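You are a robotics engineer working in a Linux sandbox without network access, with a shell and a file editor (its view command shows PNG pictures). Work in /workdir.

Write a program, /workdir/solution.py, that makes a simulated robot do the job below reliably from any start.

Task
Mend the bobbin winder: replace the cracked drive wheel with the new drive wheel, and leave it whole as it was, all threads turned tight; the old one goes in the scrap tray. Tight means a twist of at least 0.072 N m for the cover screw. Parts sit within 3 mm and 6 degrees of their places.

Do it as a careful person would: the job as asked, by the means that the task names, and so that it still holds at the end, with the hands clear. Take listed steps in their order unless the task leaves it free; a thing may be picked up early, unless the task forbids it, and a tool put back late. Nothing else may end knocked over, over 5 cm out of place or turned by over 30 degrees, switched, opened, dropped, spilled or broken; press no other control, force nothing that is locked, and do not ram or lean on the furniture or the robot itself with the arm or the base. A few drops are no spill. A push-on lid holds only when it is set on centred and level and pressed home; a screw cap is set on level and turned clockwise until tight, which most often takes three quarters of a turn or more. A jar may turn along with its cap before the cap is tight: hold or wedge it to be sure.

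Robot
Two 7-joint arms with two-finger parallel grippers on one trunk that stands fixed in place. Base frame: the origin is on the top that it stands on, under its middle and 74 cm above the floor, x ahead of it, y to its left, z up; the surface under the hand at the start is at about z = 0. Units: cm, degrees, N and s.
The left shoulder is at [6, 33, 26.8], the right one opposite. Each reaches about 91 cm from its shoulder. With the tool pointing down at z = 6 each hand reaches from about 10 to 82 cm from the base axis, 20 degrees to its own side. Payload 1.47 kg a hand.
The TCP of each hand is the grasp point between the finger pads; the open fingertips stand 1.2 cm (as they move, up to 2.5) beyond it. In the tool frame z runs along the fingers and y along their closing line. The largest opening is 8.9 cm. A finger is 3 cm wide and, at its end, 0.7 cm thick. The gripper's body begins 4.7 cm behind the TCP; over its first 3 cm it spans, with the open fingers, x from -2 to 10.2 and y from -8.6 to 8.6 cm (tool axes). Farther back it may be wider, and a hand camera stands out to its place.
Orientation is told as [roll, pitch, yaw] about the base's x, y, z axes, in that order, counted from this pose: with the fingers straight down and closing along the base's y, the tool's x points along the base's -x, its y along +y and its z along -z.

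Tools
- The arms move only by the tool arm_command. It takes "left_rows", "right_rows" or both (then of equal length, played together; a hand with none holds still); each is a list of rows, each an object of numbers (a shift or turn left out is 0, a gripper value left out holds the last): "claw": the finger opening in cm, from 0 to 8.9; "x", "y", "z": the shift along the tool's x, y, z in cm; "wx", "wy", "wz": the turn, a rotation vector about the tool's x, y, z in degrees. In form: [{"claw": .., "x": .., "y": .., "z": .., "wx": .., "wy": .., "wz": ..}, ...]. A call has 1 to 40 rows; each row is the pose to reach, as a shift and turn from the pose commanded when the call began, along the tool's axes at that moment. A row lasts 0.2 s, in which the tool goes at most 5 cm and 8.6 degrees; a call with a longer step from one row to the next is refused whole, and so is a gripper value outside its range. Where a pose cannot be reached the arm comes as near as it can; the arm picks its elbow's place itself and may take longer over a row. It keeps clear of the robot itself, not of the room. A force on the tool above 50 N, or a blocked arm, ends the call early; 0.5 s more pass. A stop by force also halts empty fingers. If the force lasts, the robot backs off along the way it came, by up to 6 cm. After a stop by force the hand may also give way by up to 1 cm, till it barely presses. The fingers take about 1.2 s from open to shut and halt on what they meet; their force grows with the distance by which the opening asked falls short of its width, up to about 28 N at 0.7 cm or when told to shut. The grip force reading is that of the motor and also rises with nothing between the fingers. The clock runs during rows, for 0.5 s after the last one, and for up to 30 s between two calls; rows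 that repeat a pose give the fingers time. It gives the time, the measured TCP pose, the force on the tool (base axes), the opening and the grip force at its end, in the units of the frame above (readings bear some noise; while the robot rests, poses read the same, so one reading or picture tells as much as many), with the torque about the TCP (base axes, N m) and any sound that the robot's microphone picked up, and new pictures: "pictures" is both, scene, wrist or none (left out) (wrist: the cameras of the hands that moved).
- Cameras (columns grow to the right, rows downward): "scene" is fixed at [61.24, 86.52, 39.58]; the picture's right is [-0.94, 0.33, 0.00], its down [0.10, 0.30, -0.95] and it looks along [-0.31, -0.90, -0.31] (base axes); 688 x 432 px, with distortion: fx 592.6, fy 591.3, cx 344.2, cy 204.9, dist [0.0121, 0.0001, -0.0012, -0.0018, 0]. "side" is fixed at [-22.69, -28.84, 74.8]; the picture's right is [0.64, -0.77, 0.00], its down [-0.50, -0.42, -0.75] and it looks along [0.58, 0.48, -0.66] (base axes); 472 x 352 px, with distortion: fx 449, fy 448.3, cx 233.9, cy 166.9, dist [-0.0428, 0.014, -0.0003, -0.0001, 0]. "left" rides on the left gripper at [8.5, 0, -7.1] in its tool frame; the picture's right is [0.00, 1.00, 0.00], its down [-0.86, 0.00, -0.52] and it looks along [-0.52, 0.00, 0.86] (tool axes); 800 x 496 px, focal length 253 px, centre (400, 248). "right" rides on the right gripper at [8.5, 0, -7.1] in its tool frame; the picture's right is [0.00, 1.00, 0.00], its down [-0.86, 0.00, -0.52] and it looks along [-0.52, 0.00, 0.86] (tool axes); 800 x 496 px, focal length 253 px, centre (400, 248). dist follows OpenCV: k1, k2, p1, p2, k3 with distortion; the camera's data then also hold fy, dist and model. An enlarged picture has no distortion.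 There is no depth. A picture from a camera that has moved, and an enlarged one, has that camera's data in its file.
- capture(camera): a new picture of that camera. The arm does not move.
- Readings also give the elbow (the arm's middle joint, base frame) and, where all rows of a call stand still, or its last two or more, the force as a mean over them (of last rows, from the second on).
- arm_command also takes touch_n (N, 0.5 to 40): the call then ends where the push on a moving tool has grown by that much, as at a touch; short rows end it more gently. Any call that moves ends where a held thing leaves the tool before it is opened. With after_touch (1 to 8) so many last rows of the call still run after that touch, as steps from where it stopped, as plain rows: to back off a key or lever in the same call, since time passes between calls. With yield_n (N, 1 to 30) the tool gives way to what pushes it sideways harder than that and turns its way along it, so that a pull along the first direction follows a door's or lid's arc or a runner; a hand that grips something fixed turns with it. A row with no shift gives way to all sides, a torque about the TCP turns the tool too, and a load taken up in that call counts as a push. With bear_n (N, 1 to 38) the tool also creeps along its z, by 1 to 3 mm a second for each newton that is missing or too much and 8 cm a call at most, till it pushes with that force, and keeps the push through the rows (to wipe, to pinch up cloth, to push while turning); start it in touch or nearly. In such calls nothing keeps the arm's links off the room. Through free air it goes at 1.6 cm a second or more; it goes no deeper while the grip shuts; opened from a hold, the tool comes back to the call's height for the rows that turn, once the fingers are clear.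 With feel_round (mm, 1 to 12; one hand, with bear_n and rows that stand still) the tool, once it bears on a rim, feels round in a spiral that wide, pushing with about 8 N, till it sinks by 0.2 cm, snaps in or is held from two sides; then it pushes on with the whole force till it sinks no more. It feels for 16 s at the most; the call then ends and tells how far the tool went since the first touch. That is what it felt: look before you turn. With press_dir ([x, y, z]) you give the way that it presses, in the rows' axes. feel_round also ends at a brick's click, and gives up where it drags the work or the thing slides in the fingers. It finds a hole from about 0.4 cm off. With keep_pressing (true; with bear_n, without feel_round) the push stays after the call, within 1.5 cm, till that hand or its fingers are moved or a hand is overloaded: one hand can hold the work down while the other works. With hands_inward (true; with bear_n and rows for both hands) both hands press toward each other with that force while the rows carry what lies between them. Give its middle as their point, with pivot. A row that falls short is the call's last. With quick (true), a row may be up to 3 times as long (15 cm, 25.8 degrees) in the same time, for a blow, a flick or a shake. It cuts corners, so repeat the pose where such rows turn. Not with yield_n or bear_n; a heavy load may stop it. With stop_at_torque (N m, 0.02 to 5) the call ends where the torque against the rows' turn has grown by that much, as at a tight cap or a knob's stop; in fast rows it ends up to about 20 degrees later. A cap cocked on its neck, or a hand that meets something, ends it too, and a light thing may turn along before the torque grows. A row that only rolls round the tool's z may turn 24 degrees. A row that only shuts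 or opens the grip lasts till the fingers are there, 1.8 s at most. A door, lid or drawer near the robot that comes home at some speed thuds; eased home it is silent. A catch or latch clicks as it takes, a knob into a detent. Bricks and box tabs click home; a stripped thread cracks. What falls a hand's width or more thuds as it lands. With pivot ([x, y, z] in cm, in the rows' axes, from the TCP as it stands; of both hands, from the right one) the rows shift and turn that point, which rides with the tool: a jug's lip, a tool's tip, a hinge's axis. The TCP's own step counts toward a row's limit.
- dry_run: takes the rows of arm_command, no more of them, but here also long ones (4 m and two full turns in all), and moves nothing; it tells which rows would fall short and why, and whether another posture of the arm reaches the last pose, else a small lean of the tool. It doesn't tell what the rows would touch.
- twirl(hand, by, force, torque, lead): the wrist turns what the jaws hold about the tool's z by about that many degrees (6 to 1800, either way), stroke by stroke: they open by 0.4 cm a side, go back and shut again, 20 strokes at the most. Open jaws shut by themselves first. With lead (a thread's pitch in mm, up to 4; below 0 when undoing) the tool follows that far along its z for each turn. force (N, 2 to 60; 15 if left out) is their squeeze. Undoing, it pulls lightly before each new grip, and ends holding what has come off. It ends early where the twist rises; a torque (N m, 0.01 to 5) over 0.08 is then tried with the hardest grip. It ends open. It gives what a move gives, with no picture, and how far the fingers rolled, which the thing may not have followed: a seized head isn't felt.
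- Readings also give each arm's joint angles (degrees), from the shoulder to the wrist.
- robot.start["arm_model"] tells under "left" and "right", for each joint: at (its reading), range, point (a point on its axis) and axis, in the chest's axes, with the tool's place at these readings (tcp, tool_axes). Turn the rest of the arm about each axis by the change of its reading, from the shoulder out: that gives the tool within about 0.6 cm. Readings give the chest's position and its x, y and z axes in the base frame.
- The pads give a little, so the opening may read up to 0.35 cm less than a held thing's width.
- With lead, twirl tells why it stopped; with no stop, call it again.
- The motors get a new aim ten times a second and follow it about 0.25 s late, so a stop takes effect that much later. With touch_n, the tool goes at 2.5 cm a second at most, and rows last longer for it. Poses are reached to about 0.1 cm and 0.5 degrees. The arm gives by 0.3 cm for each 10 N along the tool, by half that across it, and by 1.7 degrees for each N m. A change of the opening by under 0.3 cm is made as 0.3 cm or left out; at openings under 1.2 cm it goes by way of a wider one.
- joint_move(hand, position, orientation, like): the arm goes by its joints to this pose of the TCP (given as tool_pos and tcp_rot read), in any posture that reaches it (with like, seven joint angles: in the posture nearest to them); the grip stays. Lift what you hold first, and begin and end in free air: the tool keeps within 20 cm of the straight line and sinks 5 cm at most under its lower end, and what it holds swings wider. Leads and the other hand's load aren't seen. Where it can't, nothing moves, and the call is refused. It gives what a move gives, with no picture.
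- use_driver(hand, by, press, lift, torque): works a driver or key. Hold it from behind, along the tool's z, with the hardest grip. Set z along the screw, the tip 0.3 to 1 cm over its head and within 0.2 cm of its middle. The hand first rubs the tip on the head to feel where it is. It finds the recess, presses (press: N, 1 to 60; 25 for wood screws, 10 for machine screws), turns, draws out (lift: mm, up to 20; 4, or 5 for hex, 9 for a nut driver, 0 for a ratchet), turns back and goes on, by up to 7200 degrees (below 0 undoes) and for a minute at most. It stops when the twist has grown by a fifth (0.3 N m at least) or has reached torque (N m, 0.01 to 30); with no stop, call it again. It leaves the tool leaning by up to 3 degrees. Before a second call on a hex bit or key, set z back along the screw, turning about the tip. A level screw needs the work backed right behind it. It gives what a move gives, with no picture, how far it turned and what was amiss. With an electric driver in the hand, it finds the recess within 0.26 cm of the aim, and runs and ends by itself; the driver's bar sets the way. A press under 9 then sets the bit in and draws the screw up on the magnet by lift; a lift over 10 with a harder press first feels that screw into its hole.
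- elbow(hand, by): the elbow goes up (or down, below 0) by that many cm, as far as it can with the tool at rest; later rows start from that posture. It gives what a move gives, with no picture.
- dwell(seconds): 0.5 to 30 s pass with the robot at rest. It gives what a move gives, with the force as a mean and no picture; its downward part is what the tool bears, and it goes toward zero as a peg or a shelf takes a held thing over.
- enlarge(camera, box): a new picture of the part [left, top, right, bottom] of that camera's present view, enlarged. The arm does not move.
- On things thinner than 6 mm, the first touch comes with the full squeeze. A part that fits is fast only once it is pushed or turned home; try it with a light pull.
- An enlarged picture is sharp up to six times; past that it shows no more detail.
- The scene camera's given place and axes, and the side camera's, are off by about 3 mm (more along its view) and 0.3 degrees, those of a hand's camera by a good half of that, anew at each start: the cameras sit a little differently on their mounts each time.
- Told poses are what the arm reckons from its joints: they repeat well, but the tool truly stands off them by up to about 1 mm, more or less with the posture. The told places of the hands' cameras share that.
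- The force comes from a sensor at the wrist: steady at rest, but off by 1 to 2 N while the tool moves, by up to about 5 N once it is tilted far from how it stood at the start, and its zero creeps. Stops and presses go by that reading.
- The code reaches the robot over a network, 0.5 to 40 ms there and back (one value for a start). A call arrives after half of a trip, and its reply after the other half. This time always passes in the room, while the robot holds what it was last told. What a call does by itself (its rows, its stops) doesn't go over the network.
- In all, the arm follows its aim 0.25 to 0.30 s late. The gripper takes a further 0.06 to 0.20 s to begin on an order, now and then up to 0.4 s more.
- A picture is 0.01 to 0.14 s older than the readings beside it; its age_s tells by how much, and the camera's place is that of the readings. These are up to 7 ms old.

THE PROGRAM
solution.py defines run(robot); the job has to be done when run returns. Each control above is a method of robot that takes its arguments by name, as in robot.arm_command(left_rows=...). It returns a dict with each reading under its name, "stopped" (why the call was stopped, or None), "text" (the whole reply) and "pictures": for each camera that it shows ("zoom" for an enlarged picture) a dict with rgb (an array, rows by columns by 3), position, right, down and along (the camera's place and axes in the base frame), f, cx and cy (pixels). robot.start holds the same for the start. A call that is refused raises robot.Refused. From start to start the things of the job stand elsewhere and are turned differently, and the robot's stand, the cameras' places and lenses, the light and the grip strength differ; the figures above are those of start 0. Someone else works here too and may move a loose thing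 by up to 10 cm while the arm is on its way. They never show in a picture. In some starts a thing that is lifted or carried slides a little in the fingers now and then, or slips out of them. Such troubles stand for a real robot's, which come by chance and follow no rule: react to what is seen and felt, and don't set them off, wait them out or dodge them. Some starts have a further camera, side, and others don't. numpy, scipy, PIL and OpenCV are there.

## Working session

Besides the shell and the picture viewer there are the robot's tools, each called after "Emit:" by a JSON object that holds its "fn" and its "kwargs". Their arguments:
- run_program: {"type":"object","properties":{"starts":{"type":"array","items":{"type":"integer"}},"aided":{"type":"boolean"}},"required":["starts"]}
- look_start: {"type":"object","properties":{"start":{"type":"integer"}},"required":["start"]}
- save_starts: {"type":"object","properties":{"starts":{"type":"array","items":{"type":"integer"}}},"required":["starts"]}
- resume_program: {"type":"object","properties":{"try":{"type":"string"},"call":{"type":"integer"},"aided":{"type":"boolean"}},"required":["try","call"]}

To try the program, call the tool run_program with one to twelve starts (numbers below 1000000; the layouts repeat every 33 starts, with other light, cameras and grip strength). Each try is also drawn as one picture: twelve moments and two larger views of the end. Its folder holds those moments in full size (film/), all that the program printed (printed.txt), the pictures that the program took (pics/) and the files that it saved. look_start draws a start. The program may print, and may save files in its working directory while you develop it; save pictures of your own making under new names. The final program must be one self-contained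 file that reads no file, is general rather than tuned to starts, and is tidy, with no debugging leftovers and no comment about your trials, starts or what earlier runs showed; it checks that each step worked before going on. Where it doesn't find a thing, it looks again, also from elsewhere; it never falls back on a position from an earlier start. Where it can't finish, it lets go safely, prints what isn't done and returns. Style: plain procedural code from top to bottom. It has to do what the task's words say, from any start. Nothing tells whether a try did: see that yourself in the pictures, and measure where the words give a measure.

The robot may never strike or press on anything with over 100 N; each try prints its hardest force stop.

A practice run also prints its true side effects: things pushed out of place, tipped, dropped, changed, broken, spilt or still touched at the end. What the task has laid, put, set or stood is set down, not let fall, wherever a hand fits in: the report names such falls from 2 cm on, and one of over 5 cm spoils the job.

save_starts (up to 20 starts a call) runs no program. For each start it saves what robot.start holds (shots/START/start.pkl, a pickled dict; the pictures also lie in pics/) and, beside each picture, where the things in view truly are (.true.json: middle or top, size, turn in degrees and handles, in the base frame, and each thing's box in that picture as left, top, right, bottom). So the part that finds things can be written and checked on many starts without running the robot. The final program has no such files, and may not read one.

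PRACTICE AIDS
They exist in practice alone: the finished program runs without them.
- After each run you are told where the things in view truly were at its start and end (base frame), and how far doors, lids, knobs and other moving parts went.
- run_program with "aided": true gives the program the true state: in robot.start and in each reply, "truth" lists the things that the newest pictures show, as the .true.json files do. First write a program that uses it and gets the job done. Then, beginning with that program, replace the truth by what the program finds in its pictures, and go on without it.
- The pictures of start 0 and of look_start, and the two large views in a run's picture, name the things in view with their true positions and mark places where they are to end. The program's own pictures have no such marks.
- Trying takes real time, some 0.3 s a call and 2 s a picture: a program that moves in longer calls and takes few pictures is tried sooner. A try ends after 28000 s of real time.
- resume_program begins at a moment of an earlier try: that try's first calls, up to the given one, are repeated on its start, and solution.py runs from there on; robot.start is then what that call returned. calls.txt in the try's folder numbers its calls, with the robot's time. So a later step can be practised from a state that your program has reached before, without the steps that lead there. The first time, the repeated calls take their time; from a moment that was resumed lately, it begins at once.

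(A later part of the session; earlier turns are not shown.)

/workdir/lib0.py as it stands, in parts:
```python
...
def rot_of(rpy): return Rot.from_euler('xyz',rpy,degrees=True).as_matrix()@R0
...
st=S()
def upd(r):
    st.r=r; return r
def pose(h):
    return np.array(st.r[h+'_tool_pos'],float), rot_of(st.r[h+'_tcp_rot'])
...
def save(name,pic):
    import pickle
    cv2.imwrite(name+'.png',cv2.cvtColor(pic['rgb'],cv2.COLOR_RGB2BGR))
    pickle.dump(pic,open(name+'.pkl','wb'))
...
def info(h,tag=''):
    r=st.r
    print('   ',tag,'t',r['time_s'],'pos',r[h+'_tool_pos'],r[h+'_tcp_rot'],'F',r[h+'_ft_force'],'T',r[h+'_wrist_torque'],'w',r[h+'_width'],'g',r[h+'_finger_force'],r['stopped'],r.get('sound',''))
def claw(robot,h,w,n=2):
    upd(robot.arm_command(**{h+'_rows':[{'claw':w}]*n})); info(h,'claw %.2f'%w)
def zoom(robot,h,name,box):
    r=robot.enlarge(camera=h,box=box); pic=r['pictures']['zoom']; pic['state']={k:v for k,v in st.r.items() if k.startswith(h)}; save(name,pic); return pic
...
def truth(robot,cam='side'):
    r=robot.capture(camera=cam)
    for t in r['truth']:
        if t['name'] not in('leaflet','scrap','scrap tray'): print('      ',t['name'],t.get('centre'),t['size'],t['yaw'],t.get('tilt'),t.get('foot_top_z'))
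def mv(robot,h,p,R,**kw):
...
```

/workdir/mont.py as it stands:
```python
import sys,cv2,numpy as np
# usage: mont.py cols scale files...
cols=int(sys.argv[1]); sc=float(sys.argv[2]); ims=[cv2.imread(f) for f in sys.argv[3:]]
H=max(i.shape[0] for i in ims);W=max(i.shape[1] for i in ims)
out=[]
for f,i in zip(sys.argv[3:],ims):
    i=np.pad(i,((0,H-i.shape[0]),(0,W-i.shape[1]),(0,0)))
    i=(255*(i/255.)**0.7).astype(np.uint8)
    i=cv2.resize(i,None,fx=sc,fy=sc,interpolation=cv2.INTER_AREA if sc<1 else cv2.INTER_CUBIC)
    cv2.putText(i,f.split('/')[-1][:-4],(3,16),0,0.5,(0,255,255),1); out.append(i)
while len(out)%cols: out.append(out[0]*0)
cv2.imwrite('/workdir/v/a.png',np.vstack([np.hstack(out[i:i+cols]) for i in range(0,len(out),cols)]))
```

Emit:
{"fn": "resume_program", "kwargs": {"try": "007_start0", "call": 38, "aided": true}}

```text
start 0: the program ran to its end; ended at 66 s after 22 calls; force stops 0; side effects: bw hood is still touched; bw seat is still touched; picture: runs/008_start0/film.png
truly, at the start (base frame, cm): bobbin winder middle [18.6, 1.2, 5.5], turned -88.0 degrees; new drive wheel middle [41.3, 9.1, 1.1], turned -4.0 degrees; wheel cover middle [18.5, 4.2, 6.9], turned -88.0 degrees; bobbin middle [18.5, 4.2, 10.0], turned -88.0 degrees; cover screw middle [18.4, 8.6, 8.0], turned -88.0 degrees; bobbin collar middle [18.5, 4.2, 9.0], turned -88.0 degrees; scrap top [35.8, 27.7, 0.4], turned -109.0 degrees; leaflet middle [56.7, 11.9, 13.3], turned -93.0 degrees; scrap tray middle [35.8, 27.7, 1.1], turned -109.0 degrees; cross screwdriver middle [34.1, -24.1, 7.8], turned -90.0 degrees
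truly, at the end (base frame, cm): bobbin winder middle [18.6, 1.2, 5.5], turned -88.0 degrees; new drive wheel middle [41.3, 9.1, 1.1], turned -4.0 degrees; wheel cover middle [18.5, 4.2, 6.9], turned -89.0 degrees; bobbin middle [31.0, 9.0, 0.6], turned -89.0 degrees; cover screw middle [18.4, 8.6, 8.0], turned -88.0 degrees; cover screw middle [18.6, -0.2, 8.0], turned -88.0 degrees; bobbin collar middle [18.5, 4.2, 11.3], turned -88.0 degrees; cracked drive wheel middle [18.5, 4.2, 6.9], turned -88.0 degrees; scrap top [35.8, 27.7, 0.4], turned -109.0 degrees; scrap tray middle [35.8, 27.7, 1.1], turned -109.0 degrees; cross screwdriver middle [34.1, -24.1, 7.8], turned -90.0 degrees; leaflet middle [56.7, 11.9, 13.3], turned -93.0 degrees
.7] T [-0.05, 0.48, -0.02] w 0.0 g 21.9 None 
     t 59.1 pos [18.48, 4.17, 12.37] [0.2, -0.1, 34.9] F [0.2, -0.1, 0.1] T [0.02, 0.02, 0.0] w 3.0 g 27.8 None 
           L t 59.1 pos [21.82, 8.37, 11.09] [-0.4, -45.6, -145.1] F [-6.8, 2.8, 29.7] T [-0.05, 0.47, -0.02] w 0.0 g 22.1 None 
     t 60.1 pos [18.49, 4.19, 12.47] [0.2, -0.1, 34.9] F [0.1, 0.1, -0.1] T [-0.01, 0.01, 0.0] w 3.0 g 27.9 None 
           L t 60.1 pos [21.82, 8.37, 11.09] [-0.4, -45.5, -145.1] F [-6.8, 2.8, 29.6] T [-0.06, 0.48, -0.02] w 0.0 g 21.3 None 
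     t 61.0 pos [18.51, 4.17, 12.68] [0.2, -0.1, 34.9] F [0.2, 0.0, 0.0] T [0.0, 0.03, 0.0] w 3.0 g 27.9 None 
           L t 61.0 pos [21.82, 8.37, 11.09] [-0.4, -45.5, -145.1] F [-6.7, 2.7, 29.7] T [-0.05, 0.47, -0.02] w 0.0 g 22.3 None 
     t 62.0 pos [18.51, 4.16, 12.79] [0.2, -0.1, 34.9] F [0.2, -0.1, -0.1] T [0.02, 0.03, 0.0] w 3.0 g 28.2 None 
           L t 62.0 pos [21.82, 8.37, 11.09] [-0.4, -45.5, -145.1] F [-6.8, 2.9, 29.6] T [-0.07, 0.47, -0.01] w 0.0 g 22.0 None 
     t 62.9 pos [18.51, 4.21, 13.0] [0.2, -0.1, 34.9] F [0.2, -0.3, -0.2] T [0.04, 0.02, 0.0] w 3.0 g 28.2 None 
           L t 62.9 pos [21.82, 8.37, 11.09] [-0.4, -45.5, -145.1] F [-6.8, 2.8, 29.5] T [-0.07, 0.47, 0.0] w 0.0 g 22.7 None 
     t 63.9 pos [18.52, 4.18, 13.07] [0.2, -0.1, 34.9] F [0.1, -0.2, -0.3] T [0.04, 0.01, 0.0] w 3.0 g 27.9 None 
           L t 63.9 pos [21.82, 8.37, 11.09] [-0.4, -45.5, -145.1] F [-6.9, 2.7, 29.4] T [-0.07, 0.47, -0.01] w 0.0 g 22.2 None 
     t 64.8 pos [18.51, 4.2, 13.31] [0.2, -0.1, 34.9] F [0.2, -0.2, -0.3] T [0.04, 0.02, -0.01] w 3.0 g 27.7 None 
           L t 64.8 pos [21.82, 8.37, 11.09] [-0.4, -45.5, -145.1] F [-6.6, 2.7, 29.6] T [-0.05, 0.49, -0.02] w 0.0 g 22.7 None 
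     t 65.8 pos [18.5, 4.21, 13.4] [0.2, -0.1, 34.9] F [0.3, -0.1, -0.3] T [0.01, 0.04, 0.01] w 3.0 g 27.7 None 
           L t 65.8 pos [21.83, 8.37, 11.09] [-0.4, -45.5, -145.1] F [-6.7, 2.6, 29.5] T [-0.04, 0.46, -0.03] w 0.0 g 22.0 None 
       bobbin winder [18.6, 1.2, 5.5] [20.0, 12.0, 11.0] -88.0 0 [0.0, 11.0]
       new drive wheel [41.3, 9.1, 1.1] [4.4, 4.4, 2.1] -4.0 0 [0.0, 2.1]
       wheel cover [18.5, 4.2, 6.9] [10.8, 5.8, 2.9] -89.0 0 [5.5, 8.4]
       bobbin [31.0, 9.0, 0.6] [2.6, 2.4, 1.1] -89.0 0 [0.0, 1.1]
       cover screw [18.4, 8.6, 8.0] [0.9, 0.9, 1.6] -88.0 0 [7.2, 8.8]
       bobbin collar [18.5, 4.2, 11.3] [3.0, 2.9, 0.9] -88.0 0 [10.9, 11.8]
       cross screwdriver [34.1, -24.1, 7.8] [2.6, 2.6, 14.6] -90.0 1 [0.5, 15.1]
```

```bash
cd /workdir/runs/008_start0; head -36 printed.txt | cut -c1-200 | grep -v "^left_\|^right_"; python3 ../../mont.py 2 1 s1.png c2.png
```

```text
    mv [21.73  8.4   9.82] t 46.5 pos [21.74, 8.37, 11.17] [0.0, -44.9, -145.1] F [-0.2, 0.3, 0.8] T [-0.05, 0.07, 0.03] w 0.0 g 22.9 stopped in row 2 (left hand): the force on the tool changed by as 
     t 49.1 pos [21.8, 8.38, 11.09] [-0.5, -45.6, -145.0] F [-7.0, 2.9, 29.7] T [-0.05, 0.49, -0.01] w 0.0 g 22.3 None 
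time_s: 49.1
    claw 0.00 t 50.7 pos [18.51, 4.19, 11.04] [0.1, -0.1, 34.9] F [1.1, -1.4, 0.3] T [-0.05, -0.03, 0.0] w 3.0 g 27.7 None 
     t 51.6 pos [18.51, 4.18, 11.04] [0.2, -0.1, 35.0] F [1.0, 0.6, -3.0] T [-0.01, -0.01, 0.0] w 3.0 g 28.2 None 
           L t 51.6 pos [21.81, 8.37, 11.09] [-0.4, -45.6, -145.1] F [-7.0, 2.9, 29.7] T [-0.05, 0.5, -0.01] w 0.0 g 21.6 None 
     t 52.5 pos [18.51, 4.18, 11.04] [0.2, -0.1, 35.0] F [1.7, 3.2, -8.1] T [0.01, -0.03, 0.01] w 3.0 g 27.7 None 
           L t 52.5 pos [21.81, 8.37, 11.09] [-0.4, -45.6, -145.1] F [-7.1, 2.9, 29.9] T [-0.04, 0.45, 0.0] w 0.0 g 22.1 None 
     t 53.5 pos [18.52, 4.18, 11.04] [0.2, -0.1, 35.0] F [2.3, 4.5, -10.6] T [0.0, -0.05, 0.01] w 3.0 g 27.7 None 
           L t 53.5 pos [21.81, 8.37, 11.09] [-0.4, -45.6, -145.1] F [-7.1, 2.9, 29.9] T [-0.06, 0.45, 0.01] w 0.0 g 22.4 None 
     t 54.4 pos [18.52, 4.18, 11.04] [0.2, -0.1, 35.0] F [3.3, 6.9, -15.5] T [0.05, -0.09, 0.01] w 3.0 g 28.6 None 
           L t 54.4 pos [21.81, 8.37, 11.09] [-0.4, -45.6, -145.1] F [-7.0, 2.8, 29.8] T [-0.06, 0.47, -0.01] w 0.0 g 22.1 None 
     t 55.4 pos [18.51, 4.18, 11.04] [0.2, -0.1, 35.0] F [3.8, 8.1, -17.9] T [0.07, -0.13, 0.03] w 3.0 g 27.7 None 
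           L t 55.4 pos [21.81, 8.37, 11.09] [-0.4, -45.6, -145.1] F [-6.9, 2.8, 29.7] T [-0.06, 0.49, -0.02] w 0.0 g 21.7 None 
     t 56.3 pos [18.52, 4.2, 11.98] [0.3, -0.1, 34.9] F [0.1, 0.0, -0.1] T [0.0, 0.01, 0.0] w 3.0 g 27.4 None 
           L t 56.3 pos [21.81, 8.37, 11.09] [-0.4, -45.6, -145.1] F [-7.0, 2.8, 29.8] T [-0.05, 0.47, -0.01] w 0.0 g 22.4 None 
     t 57.3 pos [18.51, 4.22, 12.07] [0.2, -0.1, 34.9] F [0.2, 0.0, 0.0] T [0.0, 0.02, -0.01] w 3.0 g 28.6 None 
           L t 57.3 pos [21.81, 8.37, 11.09] [-0.4, -45.6, -145.1] F [-6.9, 2.8, 29.8] T [-0.05, 0.46, -0.01] w 0.0 g 22.1 None 
     t 58.2 pos [18.5, 4.15, 12.29] [0.2, -0.1, 34.9] F [0.2, 0.0, 0.0] T [0.01, 0.02, -0.01] w 3.0 g 28.2 None 
           L t 58.2 pos [21.81, 8.37, 11.09] [-0.4, -45.6, -145.1] F [-6.8, 2.7, 29.7] T [-0.05, 0.48, -0.02] w 0.0 g 21.9 None 
     t 59.1 pos [18.48, 4.17, 12.37] [0.2, -0.1, 34.9] F [0.2, -0.1, 0.1] T [0.02, 0.02, 0.0] w 3.0 g 27.8 None 
           L t 59.1 pos [21.82, 8.37, 11.09] [-0.4, -45.6, -145.1] F [-6.8, 2.8, 29.7] T [-0.05, 0.47, -0.02] w 0.0 g 22.1 None 
     t 60.1 pos [18.49, 4.19, 12.47] [0.2, -0.1, 34.9] F [0.1, 0.1, -0.1] T [-0.01, 0.01, 0.0] w 3.0 g 27.9 None 
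           L t 60.1 pos [21.82, 8.37, 11.09] [-0.4, -45.5, -145.1] F [-6.8, 2.8, 29.6] T [-0.06, 0.48, -0.02] w 0.0 g 21.3 None 
     t 61.0 pos [18.51, 4.17, 12.68] [0.2, -0.1, 34.9] F [0.2, 0.0, 0.0] T [0.0, 0.03, 0.0] w 3.0 g 27.9 None 
           L t 61.0 pos [21.82, 8.37, 11.09] [-0.4, -45.5, -145.1] F [-6.7, 2.7, 29.7] T [-0.05, 0.47, -0.02] w 0.0 g 22.3 None 
     t 62.0 pos [18.51, 4.16, 12.79] [0.2, -0.1, 34.9] F [0.2, -0.1, -0.1] T [0.02, 0.03, 0.0] w 3.0 g 28.2 None 
```

View /workdir/v/a.png

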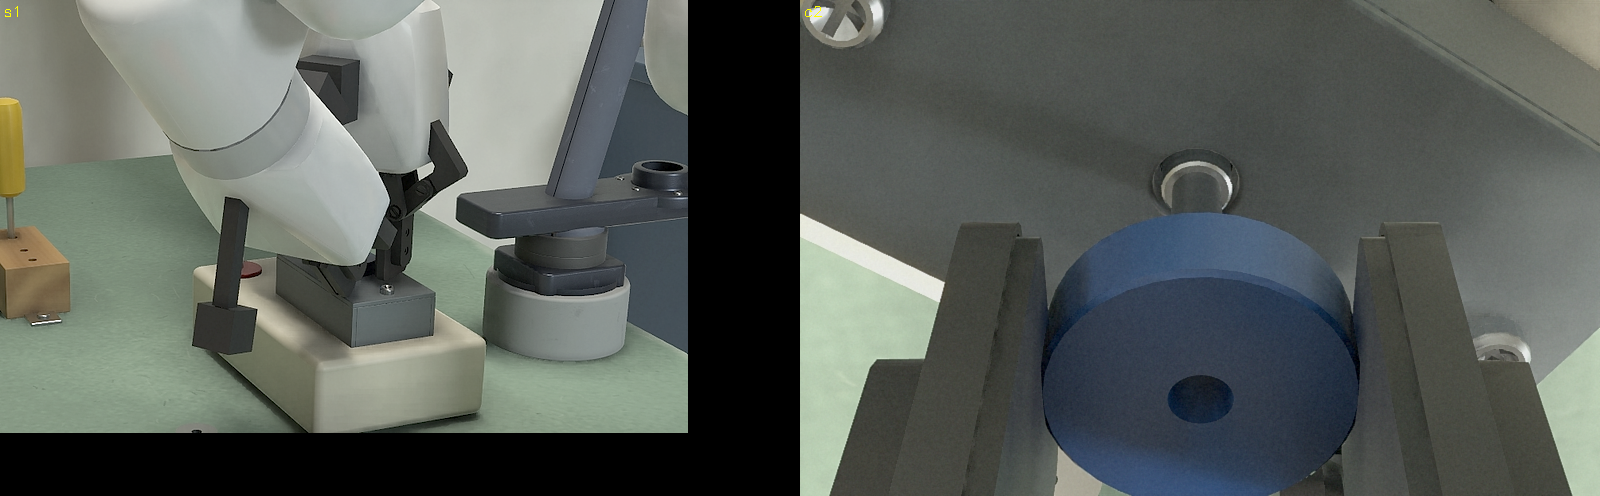

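```bash
cd /workdir; tail -4 runs/008_start0/calls.txt; cat lib0.py > solution.py; cat >> solution.py <<'E'
def run(robot):
    upd(robot.start)
    h='right'; R=rot_of([0,0,35]); l='left'
    mv(robot,h,[18.5,4.2,15],R)
    p,RL=pose(l)
    mv(robot,l,p+[2,1.4,3],RL)
    mv(robot,l,p+[10,12,15],RL)
    mv(robot,l,[35,35,32],rot_of([0,0,-145]))
    R=rot_of([0,0,0])
    mv(robot,h,[31,2,15],R)
    mv(robot,h,[31,2,3.2],R)
    mv(robot,h,[31,2,2],R,touch_n=3,step=0.3)
    claw(robot,h,4.5)
    mv(robot,h,[31,2,22],R)
    mv(robot,h,[34.1,-24.1,22],R)
    zoom(robot,h,'d0',[300,170,500,320])
    mv(robot,h,[34.1,-24.1,12.8],R,touch_n=3)
    zoom(robot,h,'d1',[300,150,500,350])
    claw(robot,h,0)
    mv(robot,h,[34.1,-24.1,26],R,step=2)
    zoom(robot,h,'d2',[300,170,500,350])
    zoom(robot,h,'d3',[340,175,460,250])
    truth(robot,'scene')
    r=robot.enlarge(camera='scene',box=[230,60,370,230]); save('s1',r['pictures']['zoom'])
    mv(robot,h,[18.6,-0.2,26],R)
    mv(robot,h,[18.6,-0.2,12.3+8.8+0.6],R)
    zoom(robot,h,'d4',[340,175,460,250])
    truth(robot,'scene')
E
```

```text
57 64.8 s arm_command
58 65.8 s arm_command
59 65.8 s capture
60 65.8 s enlarge
```

Emit:
{"fn": "resume_program", "kwargs": {"try": "008_start0", "call": 58, "aided": true}}

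```text
start 0: the program ran to its end; ended at 93 s after 23 calls; force stops 0; side effects: bw driver is still touched; picture: runs/009_start0/film.png
truly, at the start (base frame, cm): bobbin winder middle [18.6, 1.2, 5.5], turned -88.0 degrees; new drive wheel middle [41.3, 9.1, 1.1], turned -4.0 degrees; wheel cover middle [18.5, 4.2, 6.9], turned -88.0 degrees; bobbin middle [18.5, 4.2, 10.0], turned -88.0 degrees; cover screw middle [18.4, 8.6, 8.0], turned -88.0 degrees; bobbin collar middle [18.5, 4.2, 9.0], turned -88.0 degrees; scrap top [35.8, 27.7, 0.4], turned -109.0 degrees; leaflet middle [56.7, 11.9, 13.3], turned -93.0 degrees; scrap tray middle [35.8, 27.7, 1.1], turned -109.0 degrees; cross screwdriver middle [34.1, -24.1, 7.8], turned -90.0 degrees
truly, at the end (base frame, cm): bobbin winder middle [18.6, 1.2, 5.5], turned -88.0 degrees; new drive wheel middle [41.3, 9.1, 1.1], turned -4.0 degrees; wheel cover middle [18.5, 4.2, 6.9], turned -89.0 degrees; bobbin middle [31.0, 9.0, 0.6], turned -89.0 degrees; cover screw middle [18.4, 8.6, 8.0], turned -88.0 degrees; cover screw middle [18.6, -0.2, 8.0], turned -88.0 degrees; bobbin collar middle [31.0, 2.0, 0.5], turned -123.0 degrees; cracked drive wheel middle [18.5, 4.2, 6.9], turned -88.0 degrees; scrap top [35.8, 27.7, 0.4], turned -109.0 degrees; cross screwdriver middle [18.5, -0.2, 16.6], turned -90.0 degrees; scrap tray middle [35.8, 27.7, 1.1], turned -109.0 degrees; leaflet middle [56.7, 11.9, 13.3], turned -93.0 degrees
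, 0.6] T [0.03, 0.0, 0.01] w 3.0 g 27.8 stopped in row 5 (right hand): the force on the tool changed by as much as was asked; the commanded pose now lies on the row's line, as far along as the tool got 
    claw 4.50 t 76.2 pos [31.02, 1.98, 2.54] [-0.2, 0.1, 0.1] F [0.0, -0.1, 0.3] T [0.02, -0.01, 0.0] w 4.48 g 0.1 None 
    mv [31  2 22] t 77.8 pos [30.95, 1.85, 21.92] [0.2, 0.0, 0.0] F [-0.1, 0.2, -0.2] T [-0.03, -0.03, -0.01] w 4.48 g 0.1 None 
    mv [ 34.1 -24.1  22. ] t 80.5 pos [34.09, -24.01, 22.03] [0.1, 0.1, 0.0] F [0.1, 0.0, 0.1] T [0.0, 0.02, 0.0] w 4.48 g 0.0 None 
    mv [ 34.1 -24.1  12.8] t 84.8 pos [34.17, -24.11, 12.79] [0.1, 0.1, 0.0] F [0.0, 0.1, 0.2] T [0.0, -0.01, 0.01] w 4.48 g 0.0 None 
    claw 0.00 t 86.7 pos [34.17, -24.12, 12.85] [0.0, -0.1, 0.0] F [0.0, 0.0, 0.5] T [0.03, 0.01, 0.0] w 2.6 g 28.2 None 
    mv [ 34.1 -24.1  26. ] t 89.4 pos [34.1, -24.13, 25.96] [0.0, -0.2, 0.0] F [0.2, 0.0, -0.5] T [0.01, 0.01, 0.0] w 2.6 g 28.2 None 
       bobbin winder [18.6, 1.2, 5.5] [20.0, 12.0, 11.0] -88.0 0 [0.0, 11.0]
       new drive wheel [41.3, 9.1, 1.1] [4.4, 4.4, 2.1] -4.0 0 [0.0, 2.1]
       wheel cover [18.5, 4.2, 6.9] [10.8, 5.8, 2.9] -89.0 0 [5.5, 8.4]
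       bobbin [31.0, 9.0, 0.6] [2.6, 2.4, 1.1] -89.0 0 [0.0, 1.1]
       cover screw [18.4, 8.6, 8.0] [0.9, 0.9, 1.6] -88.0 0 [7.2, 8.8]
       cover screw [18.6, -0.2, 8.0] [0.9, 0.9, 1.6] -88.0 0 [7.2, 8.8]
       bobbin collar [31.0, 2.0, 0.5] [3.0, 2.9, 0.9] -123.0 0 [0.0, 0.9]
       cross screwdriver [34.1, -24.1, 20.9] [2.6, 2.6, 14.6] -90.0 1 [13.6, 28.2]
    mv [18.6 -0.2 26. ] t 91.8 pos [18.56, -0.21, 26.03] [0.0, 0.1, -0.1] F [0.1, 0.1, -0.4] T [-0.01, 0.01, 0.0] w 2.6 g 28.6 None 
    mv [18.6 -0.2 21.7] t 92.8 pos [18.65, -0.16, 21.61] [-0.1, 0.2, -0.1] F [0.1, 0.1, -0.7] T [-0.02, 0.02, 0.0] w 2.6 g 27.8 None 
       bobbin winder [18.6, 1.2, 5.5] [20.0, 12.0, 11.0] -88.0 0 [0.0, 11.0]
       new drive wheel [41.3, 9.1, 1.1] [4.4, 4.4, 2.1] -4.0 0 [0.0, 2.1]
       wheel cover [18.5, 4.2, 6.9] [10.8, 5.8, 2.9] -89.0 0 [5.5, 8.4]
       bobbin [31.0, 9.0, 0.6] [2.6, 2.4, 1.1] -89.0 0 [0.0, 1.1]
       cover screw [18.4, 8.6, 8.0] [0.9, 0.9, 1.6] -88.0 0 [7.2, 8.8]
       cover screw [18.6, -0.2, 8.0] [0.9, 0.9, 1.6] -88.0 0 [7.2, 8.8]
       bobbin collar [31.0, 2.0, 0.5] [3.0, 2.9, 0.9] -123.0 0 [0.0, 0.9]
       cracked drive wheel [18.5, 4.2, 6.9] [4.4, 4.4, 2.1] -88.0 0 [5.8, 7.9]
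       cross screwdriver [18.5, -0.2, 16.6] [2.6, 2.6, 14.6] -90.0 1 [9.3, 23.9]
```

```bash
cd /workdir/runs/009_start0; python3 ../../mont.py 3 0.66 d0.png d1.png d2.png d3.png s1.png d4.png; tail -3 calls.txt
```

```text
79 92.8 s arm_command
80 92.8 s enlarge
81 92.8 s capture
```

View /workdir/v/a.png

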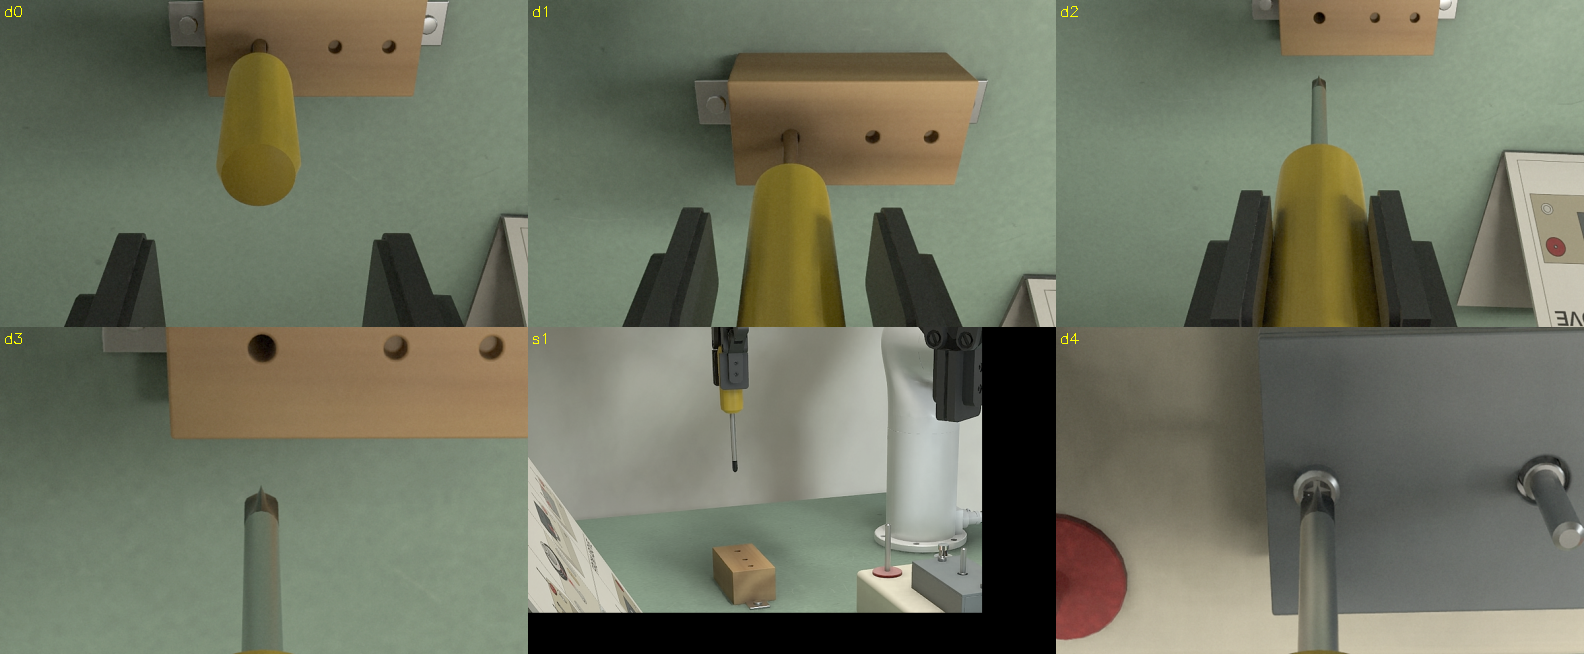

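```bash
cd /workdir; cat >> lib0.py <<'E'
def extra(r):
    print('   >>',[l for l in r['text'].split('\n') if not l.startswith(('left_','right_','chest'))], [k for k in r if not k.startswith(('left_','right_','chest'))])
def tr(robot,names,cam='scene'):
    r=robot.capture(camera=cam)
    print('      ',[(t['name'],t.get('centre'),t['yaw'],t.get('tilt')) for t in r['truth'] if any(n in t['name'] for n in names)])
E
cat lib0.py > solution.py; cat >> solution.py <<'E'
def run(robot):
    upd(robot.start)
    h='right'; R=rot_of([0,0,0])
    mv(robot,h,[18.8,-0.2,21.7],R)
    for i in range(4):
        r=upd(robot.use_driver(hand=h,by=-1080,press=8)); info(h); extra(r); print(r['right_joint angles'])
        tr(robot,['screw','winder'])
        zoom(robot,h,f'u{i}',[340,175,460,250])
E
```

```text
(no output)
```

Emit:
{"fn": "resume_program", "kwargs": {"try": "009_start0", "call": 79, "aided": true}}

```text
start 0: the program crashed; ended at 94 s after 2 calls; force stops 0; side effects: bw driver is still touched; picture: runs/010_start0/film.png
truly, at the start (base frame, cm): bobbin winder middle [18.6, 1.2, 5.5], turned -88.0 degrees; new drive wheel middle [41.3, 9.1, 1.1], turned -4.0 degrees; wheel cover middle [18.5, 4.2, 6.9], turned -88.0 degrees; bobbin middle [18.5, 4.2, 10.0], turned -88.0 degrees; cover screw middle [18.4, 8.6, 8.0], turned -88.0 degrees; bobbin collar middle [18.5, 4.2, 9.0], turned -88.0 degrees; scrap top [35.8, 27.7, 0.4], turned -109.0 degrees; leaflet middle [56.7, 11.9, 13.3], turned -93.0 degrees; scrap tray middle [35.8, 27.7, 1.1], turned -109.0 degrees; cross screwdriver middle [34.1, -24.1, 7.8], turned -90.0 degrees
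truly, at the end (base frame, cm): bobbin winder middle [18.6, 1.2, 5.5], turned -88.0 degrees; new drive wheel middle [41.3, 9.1, 1.1], turned -4.0 degrees; wheel cover middle [18.5, 4.2, 6.9], turned -89.0 degrees; bobbin middle [31.0, 9.0, 0.6], turned -89.0 degrees; cover screw middle [18.4, 8.6, 8.0], turned -88.0 degrees; cover screw middle [18.6, -0.2, 8.0], turned -88.0 degrees; bobbin collar middle [31.0, 2.0, 0.5], turned -123.0 degrees; scrap top [35.8, 27.7, 0.4], turned -109.0 degrees; cross screwdriver middle [18.7, -0.2, 16.7], turned -90.0 degrees; scrap tray middle [35.8, 27.7, 1.1], turned -109.0 degrees; leaflet middle [56.7, 11.9, 13.3], turned -93.0 degrees
    mv [18.8 -0.2 21.7] t 93.5 pos [18.78, -0.22, 21.79] [-0.1, 0.2, -0.1] F [0.2, 0.3, -0.6] T [-0.03, 0.02, 0.01] w 2.6 g 27.7 None 
Traceback (most recent call last):
  File "solution.py", line 73, in run
    r=upd(robot.use_driver(hand=h,by=-1080,press=8)); info(h); extra(r); print(r['right_joint angles'])
          ~~~~~~~~~~~~~~~~^^^^^^^^^^^^^^^^^^^^^^^^^
Refused: null is not a number from 0 to 20
```

```bash
cd /workdir; sed -i 's/by=-1080,press=8/by=-1080,press=10,lift=4,torque=1.0/' solution.py
```

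```text
(no output)
```

Emit:
{"fn": "resume_program", "kwargs": {"try": "009_start0", "call": 79, "aided": true}}

```text
start 0: the program ran to its end; ended at 287 s after 13 calls; force stops 0; side effects: bw driver is still touched; picture: runs/011_start0/film.png
truly, at the start (base frame, cm): bobbin winder middle [18.6, 1.2, 5.5], turned -88.0 degrees; new drive wheel middle [41.3, 9.1, 1.1], turned -4.0 degrees; wheel cover middle [18.5, 4.2, 6.9], turned -88.0 degrees; bobbin middle [18.5, 4.2, 10.0], turned -88.0 degrees; cover screw middle [18.4, 8.6, 8.0], turned -88.0 degrees; bobbin collar middle [18.5, 4.2, 9.0], turned -88.0 degrees; scrap top [35.8, 27.7, 0.4], turned -109.0 degrees; leaflet middle [56.7, 11.9, 13.3], turned -93.0 degrees; scrap tray middle [35.8, 27.7, 1.1], turned -109.0 degrees; cross screwdriver middle [34.1, -24.1, 7.8], turned -90.0 degrees
truly, at the end (base frame, cm): bobbin winder middle [18.6, 1.2, 5.5], turned -88.0 degrees; new drive wheel middle [41.3, 9.1, 1.1], turned -4.0 degrees; wheel cover middle [18.5, 4.2, 7.0], turned -89.0 degrees; bobbin middle [31.0, 9.0, 0.6], turned -89.0 degrees; cover screw middle [18.4, 8.6, 8.0], turned -88.0 degrees; cover screw middle [18.6, -0.2, 8.5], turned -61.0 degrees; bobbin collar middle [31.0, 2.0, 0.5], turned -123.0 degrees; scrap top [35.8, 27.7, 0.4], turned -109.0 degrees; cross screwdriver middle [18.4, -1.0, 16.2], turned 119.0 degrees; scrap tray middle [35.8, 27.7, 1.1], turned -109.0 degrees; leaflet middle [56.7, 11.9, 13.3], turned -93.0 degrees
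    mv [18.8 -0.2 21.7] t 93.5 pos [18.78, -0.22, 21.79] [-0.1, 0.2, -0.1] F [0.2, 0.3, -0.6] T [-0.03, 0.02, 0.01] w 2.6 g 27.7 None 
     t 159.1 pos [18.37, -0.3, 21.51] [-0.6, -0.4, 27.3] F [0.0, -0.2, -0.8] T [0.03, -0.01, 0.01] w 2.6 g 27.9 None 
   >> ['time_s: 159.1', 'turned: -843.0'] ['stopped', 'text', 'time_s', 'turned', 'truth', 'pictures']
[52.7, -23.4, 15.6, 141.2, 6.1, 61.6, -143.2]
       [('bobbin winder', [18.6, 1.2, 5.5], -88.0, 0), ('cover screw', [18.4, 8.6, 8.0], -88.0, 0), ('cover screw', [18.6, -0.2, 8.2], 30.0, 0), ('cross screwdriver', [18.4, -0.3, 16.5], -62.0, 2)]
     t 212.3 pos [18.38, -0.45, 21.71] [-0.1, 2.1, 29.7] F [0.2, -0.3, -0.8] T [0.05, 0.03, -0.01] w 2.6 g 27.5 None 
   >> ['time_s: 212.3', 'turned: -837.0'] ['stopped', 'text', 'time_s', 'turned', 'truth', 'pictures']
[59.6, -21.7, 8.1, 139.8, 4.6, 63.6, -144.8]
       [('bobbin winder', [18.6, 1.2, 5.5], -88.0, 0), ('cover screw', [18.4, 8.6, 8.0], -88.0, 0), ('cover screw', [18.6, -0.2, 8.4], 122.0, 0), ('cross screwdriver', [18.4, -0.4, 16.7], -60.0, 2)]
     t 258.6 pos [18.42, -0.37, 21.77] [-0.2, 5.0, 34.5] F [0.5, 0.0, -0.7] T [-0.01, 0.06, -0.02] w 2.6 g 27.5 None 
   >> ['time_s: 258.6', 'turned: -749.0'] ['stopped', 'text', 'time_s', 'turned', 'truth', 'pictures']
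[63.2, -19.3, 4.0, 137.3, 4.2, 66.4, -149.4]
       [('bobbin winder', [18.6, 1.2, 5.5], -88.0, 0), ('cover screw', [18.4, 8.6, 8.0], -88.0, 0), ('cover screw', [18.6, -0.2, 8.5], 126.0, 0), ('cross screwdriver', [18.3, -0.4, 16.8], -55.0, 2)]
     t 287.2 pos [18.33, -0.91, 20.25] [-0.7, 4.6, 82.8] F [-0.4, -0.3, -0.2] T [-0.05, 0.0, 0.0] w 2.56 g 27.8 the work gives way under the push 
   >> ['time_s: 287.2', 'turned: -417.0', 'stopped: the work gives way under the push'] ['stopped', 'text', 'time_s', 'turned', 'truth', 'pictures']
[124.0, -30.0, -48.4, 138.8, -24.5, 69.0, -171.9]
       [('bobbin winder', [18.6, 1.2, 5.5], -88.0, 0), ('cover screw', [18.4, 8.6, 8.0], -88.0, 0), ('cover screw', [18.6, -0.2, 8.5], -61.0, 0), ('cross screwdriver', [18.4, -1.0, 16.2], 119.0, 6)]
```

```bash
cd /workdir/runs/011_start0; python3 ../../mont.py 2 0.8 u0.png u1.png u2.png u3.png; cat calls.txt | tail -14
```

```text
79 92.8 s arm_command
80 93.5 s arm_command
81 159.1 s use_driver
82 159.1 s capture
83 159.1 s enlarge
84 212.3 s use_driver
85 212.3 s capture
86 212.4 s enlarge
87 258.6 s use_driver
88 258.6 s capture
89 258.6 s enlarge
90 287.2 s use_driver
91 287.3 s capture
92 287.3 s enlarge
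```

View /workdir/v/a.png

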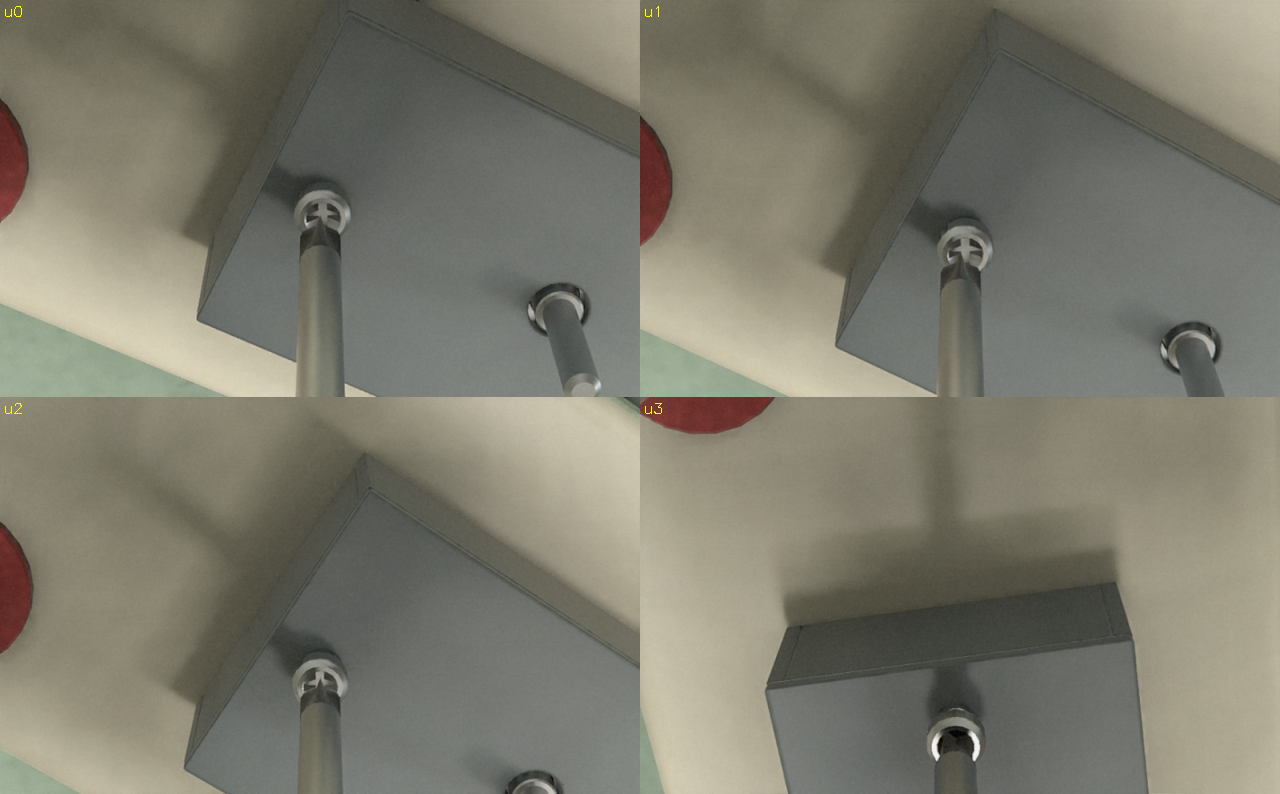

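```bash
cd /workdir; cat lib0.py > solution.py; cat >> solution.py <<'E'
import time
def run(robot):
    upd(robot.start)
    h='right'; R=rot_of([0,0,0])
    p,_=pose(h)
    mv(robot,h,p+[0,0,2],pose(h)[1])
    mv(robot,h,[18.4,8.6,26],rot_of([0,0,-60]))
    print(st.r['right_joint angles'])
    R=rot_of([0,0,-60])
    mv(robot,h,[18.4,8.6,21.7],R)
    zoom(robot,h,'e0',[340,175,460,250])
    r=upd(robot.use_driver(hand=h,by=-90,press=10,lift=4,torque=1.0)); info(h); extra(r); print(r['right_joint angles'])
    zoom(robot,h,'e1',[340,175,460,250])
    tr(robot,['screw'])
    for k in range(3):
        j=st.r['right_joint angles'][6]
        a=145-j
        n=int(abs(a)/23)+1
        upd(robot.arm_command(right_rows=[{'wz':a*(i+1)/n} for i in range(n)])); info(h,'back'); print(st.r['right_joint angles'])
        zoom(robot,h,f'f{k}',[340,175,460,250])
        upd(robot.arm_command(right_rows=[{'z':0.2*(i+1)} for i in range(5)],touch_n=3)); info(h,'touch')
        upd(robot.arm_command(right_rows=[{}]*4,bear_n=8)); info(h,'bear')
        for m in range(3):
            upd(robot.arm_command(right_rows=[{'wz':-15*(i+1)} for i in range(6)],bear_n=8)); info(h,'turn'); extra(st.r)
        tr(robot,['screw'])
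        upd(robot.arm_command(right_rows=[{'z':-0.7}]*2)); info(h,'lift')
E
```

```text
(no output)
```

Emit:
{"fn": "resume_program", "kwargs": {"try": "011_start0", "call": 87, "aided": true}}

```text
start 0: the program ran to its end; ended at 359 s after 34 calls; force stops 0; side effects: bw driver is still touched; picture: runs/012_start0/film.png
truly, at the start (base frame, cm): bobbin winder middle [18.6, 1.2, 5.5], turned -88.0 degrees; new drive wheel middle [41.3, 9.1, 1.1], turned -4.0 degrees; wheel cover middle [18.5, 4.2, 6.9], turned -88.0 degrees; bobbin middle [18.5, 4.2, 10.0], turned -88.0 degrees; cover screw middle [18.4, 8.6, 8.0], turned -88.0 degrees; bobbin collar middle [18.5, 4.2, 9.0], turned -88.0 degrees; scrap top [35.8, 27.7, 0.4], turned -109.0 degrees; leaflet middle [56.7, 11.9, 13.3], turned -93.0 degrees; scrap tray middle [35.8, 27.7, 1.1], turned -109.0 degrees; cross screwdriver middle [34.1, -24.1, 7.8], turned -90.0 degrees
truly, at the end (base frame, cm): bobbin winder middle [18.6, 1.2, 5.5], turned -88.0 degrees; new drive wheel middle [41.3, 9.1, 1.1], turned -4.0 degrees; wheel cover middle [18.5, 4.2, 7.0], turned -89.0 degrees; bobbin middle [31.0, 9.0, 0.6], turned -89.0 degrees; cover screw middle [18.4, 8.6, 8.0], turned -88.0 degrees; cover screw middle [18.6, -0.2, 8.5], turned 126.0 degrees; bobbin collar middle [31.0, 2.0, 0.5], turned -123.0 degrees; cracked drive wheel middle [18.5, 4.2, 6.9], turned -88.0 degrees; scrap top [35.8, 27.7, 0.4], turned -109.0 degrees; cross screwdriver middle [19.8, 7.2, 14.9], turned -69.0 degrees; scrap tray middle [35.8, 27.7, 1.1], turned -109.0 degrees; leaflet middle [56.7, 11.9, 13.3], turned -93.0 degrees
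 z of: [250.0, -140.0]"] ['stopped', 'text', 'time_s', "right joints allow a turn about the tool's z of", 'truth', 'pictures']
    turn t 346.6 pos [18.96, 7.2, 19.38] [-4.3, -5.1, 21.3] F [0.6, 0.1, -0.6] T [0.02, -0.27, 0.03] w 2.6 g 27.5 None 
   >> ['time_s: 346.6', "right joints allow a turn about the tool's z of: [340.0, -50.0]"] ['stopped', 'text', 'time_s', "right joints allow a turn about the tool's z of", 'truth', 'pictures']
       [('cover screw', [18.4, 8.6, 8.0], -88.0, 0), ('cover screw', [18.6, -0.2, 8.5], 126.0, 0), ('cross screwdriver', [19.9, 7.2, 14.5], -69.0, 16)]
    lift t 347.5 pos [18.76, 7.19, 20.11] [-4.2, -4.8, 21.2] F [-0.3, -0.1, -0.5] T [0.02, -0.06, 0.02] w 2.6 g 28.2 None 
    back t 350.5 pos [18.75, 7.43, 20.6] [-4.6, 4.4, 111.0] F [-2.4, -1.8, 9.2] T [-0.11, 0.12, 0.03] w 2.6 g 27.8 None 
[23.0, -10.5, 50.3, 128.0, 2.0, 59.4, 140.6]
    touch t 351.5 pos [18.72, 7.36, 20.61] [-4.7, 4.4, 110.9] F [-0.7, 0.1, 0.4] T [0.01, -0.04, 0.02] w 2.6 g 28.1 stopped in row 2 (right hand): the force on the tool changed by as much as was asked; the commanded pose now lies on the row's line, as far along as the tool got 
    bear t 352.9 pos [18.78, 7.34, 20.6] [-4.6, 4.2, 111.0] F [-1.7, -1.3, 8.1] T [-0.04, 0.07, 0.02] w 2.6 g 28.0 None 
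    turn t 354.7 pos [18.87, 7.42, 20.61] [3.9, 4.8, -158.7] F [-1.0, 1.8, 6.2] T [0.14, 0.06, -0.01] w 2.6 g 27.6 None 
   >> ['time_s: 354.7', "right joints allow a turn about the tool's z of: [160.0, -230.0]"] ['stopped', 'text', 'time_s', "right joints allow a turn about the tool's z of", 'truth', 'pictures']
    turn t 356.5 pos [18.84, 7.2, 20.33] [4.9, -4.2, -69.2] F [-1.4, -0.2, 5.2] T [-0.12, -0.04, -0.01] w 2.6 g 27.8 None 
   >> ['time_s: 356.5', "right joints allow a turn about the tool's z of: [250.0, -140.0]"] ['stopped', 'text', 'time_s', "right joints allow a turn about the tool's z of", 'truth', 'pictures']
    turn t 358.2 pos [18.91, 7.23, 19.19] [-4.4, -4.8, 21.4] F [-0.7, 0.0, -0.4] T [0.0, -0.11, 0.01] w 2.6 g 28.0 None 
   >> ['time_s: 358.2', "right joints allow a turn about the tool's z of: [340.0, -50.0]"] ['stopped', 'text', 'time_s', "right joints allow a turn about the tool's z of", 'truth', 'pictures']
       [('cover screw', [18.4, 8.6, 8.0], -88.0, 0), ('cover screw', [18.6, -0.2, 8.5], 126.0, 0), ('cross screwdriver', [19.9, 7.2, 14.3], -68.0, 16)]
    lift t 359.2 pos [18.8, 7.2, 19.82] [-4.5, -4.7, 21.3] F [-0.5, -0.3, -0.5] T [0.04, -0.08, 0.02] w 2.6 g 28.0 None
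```

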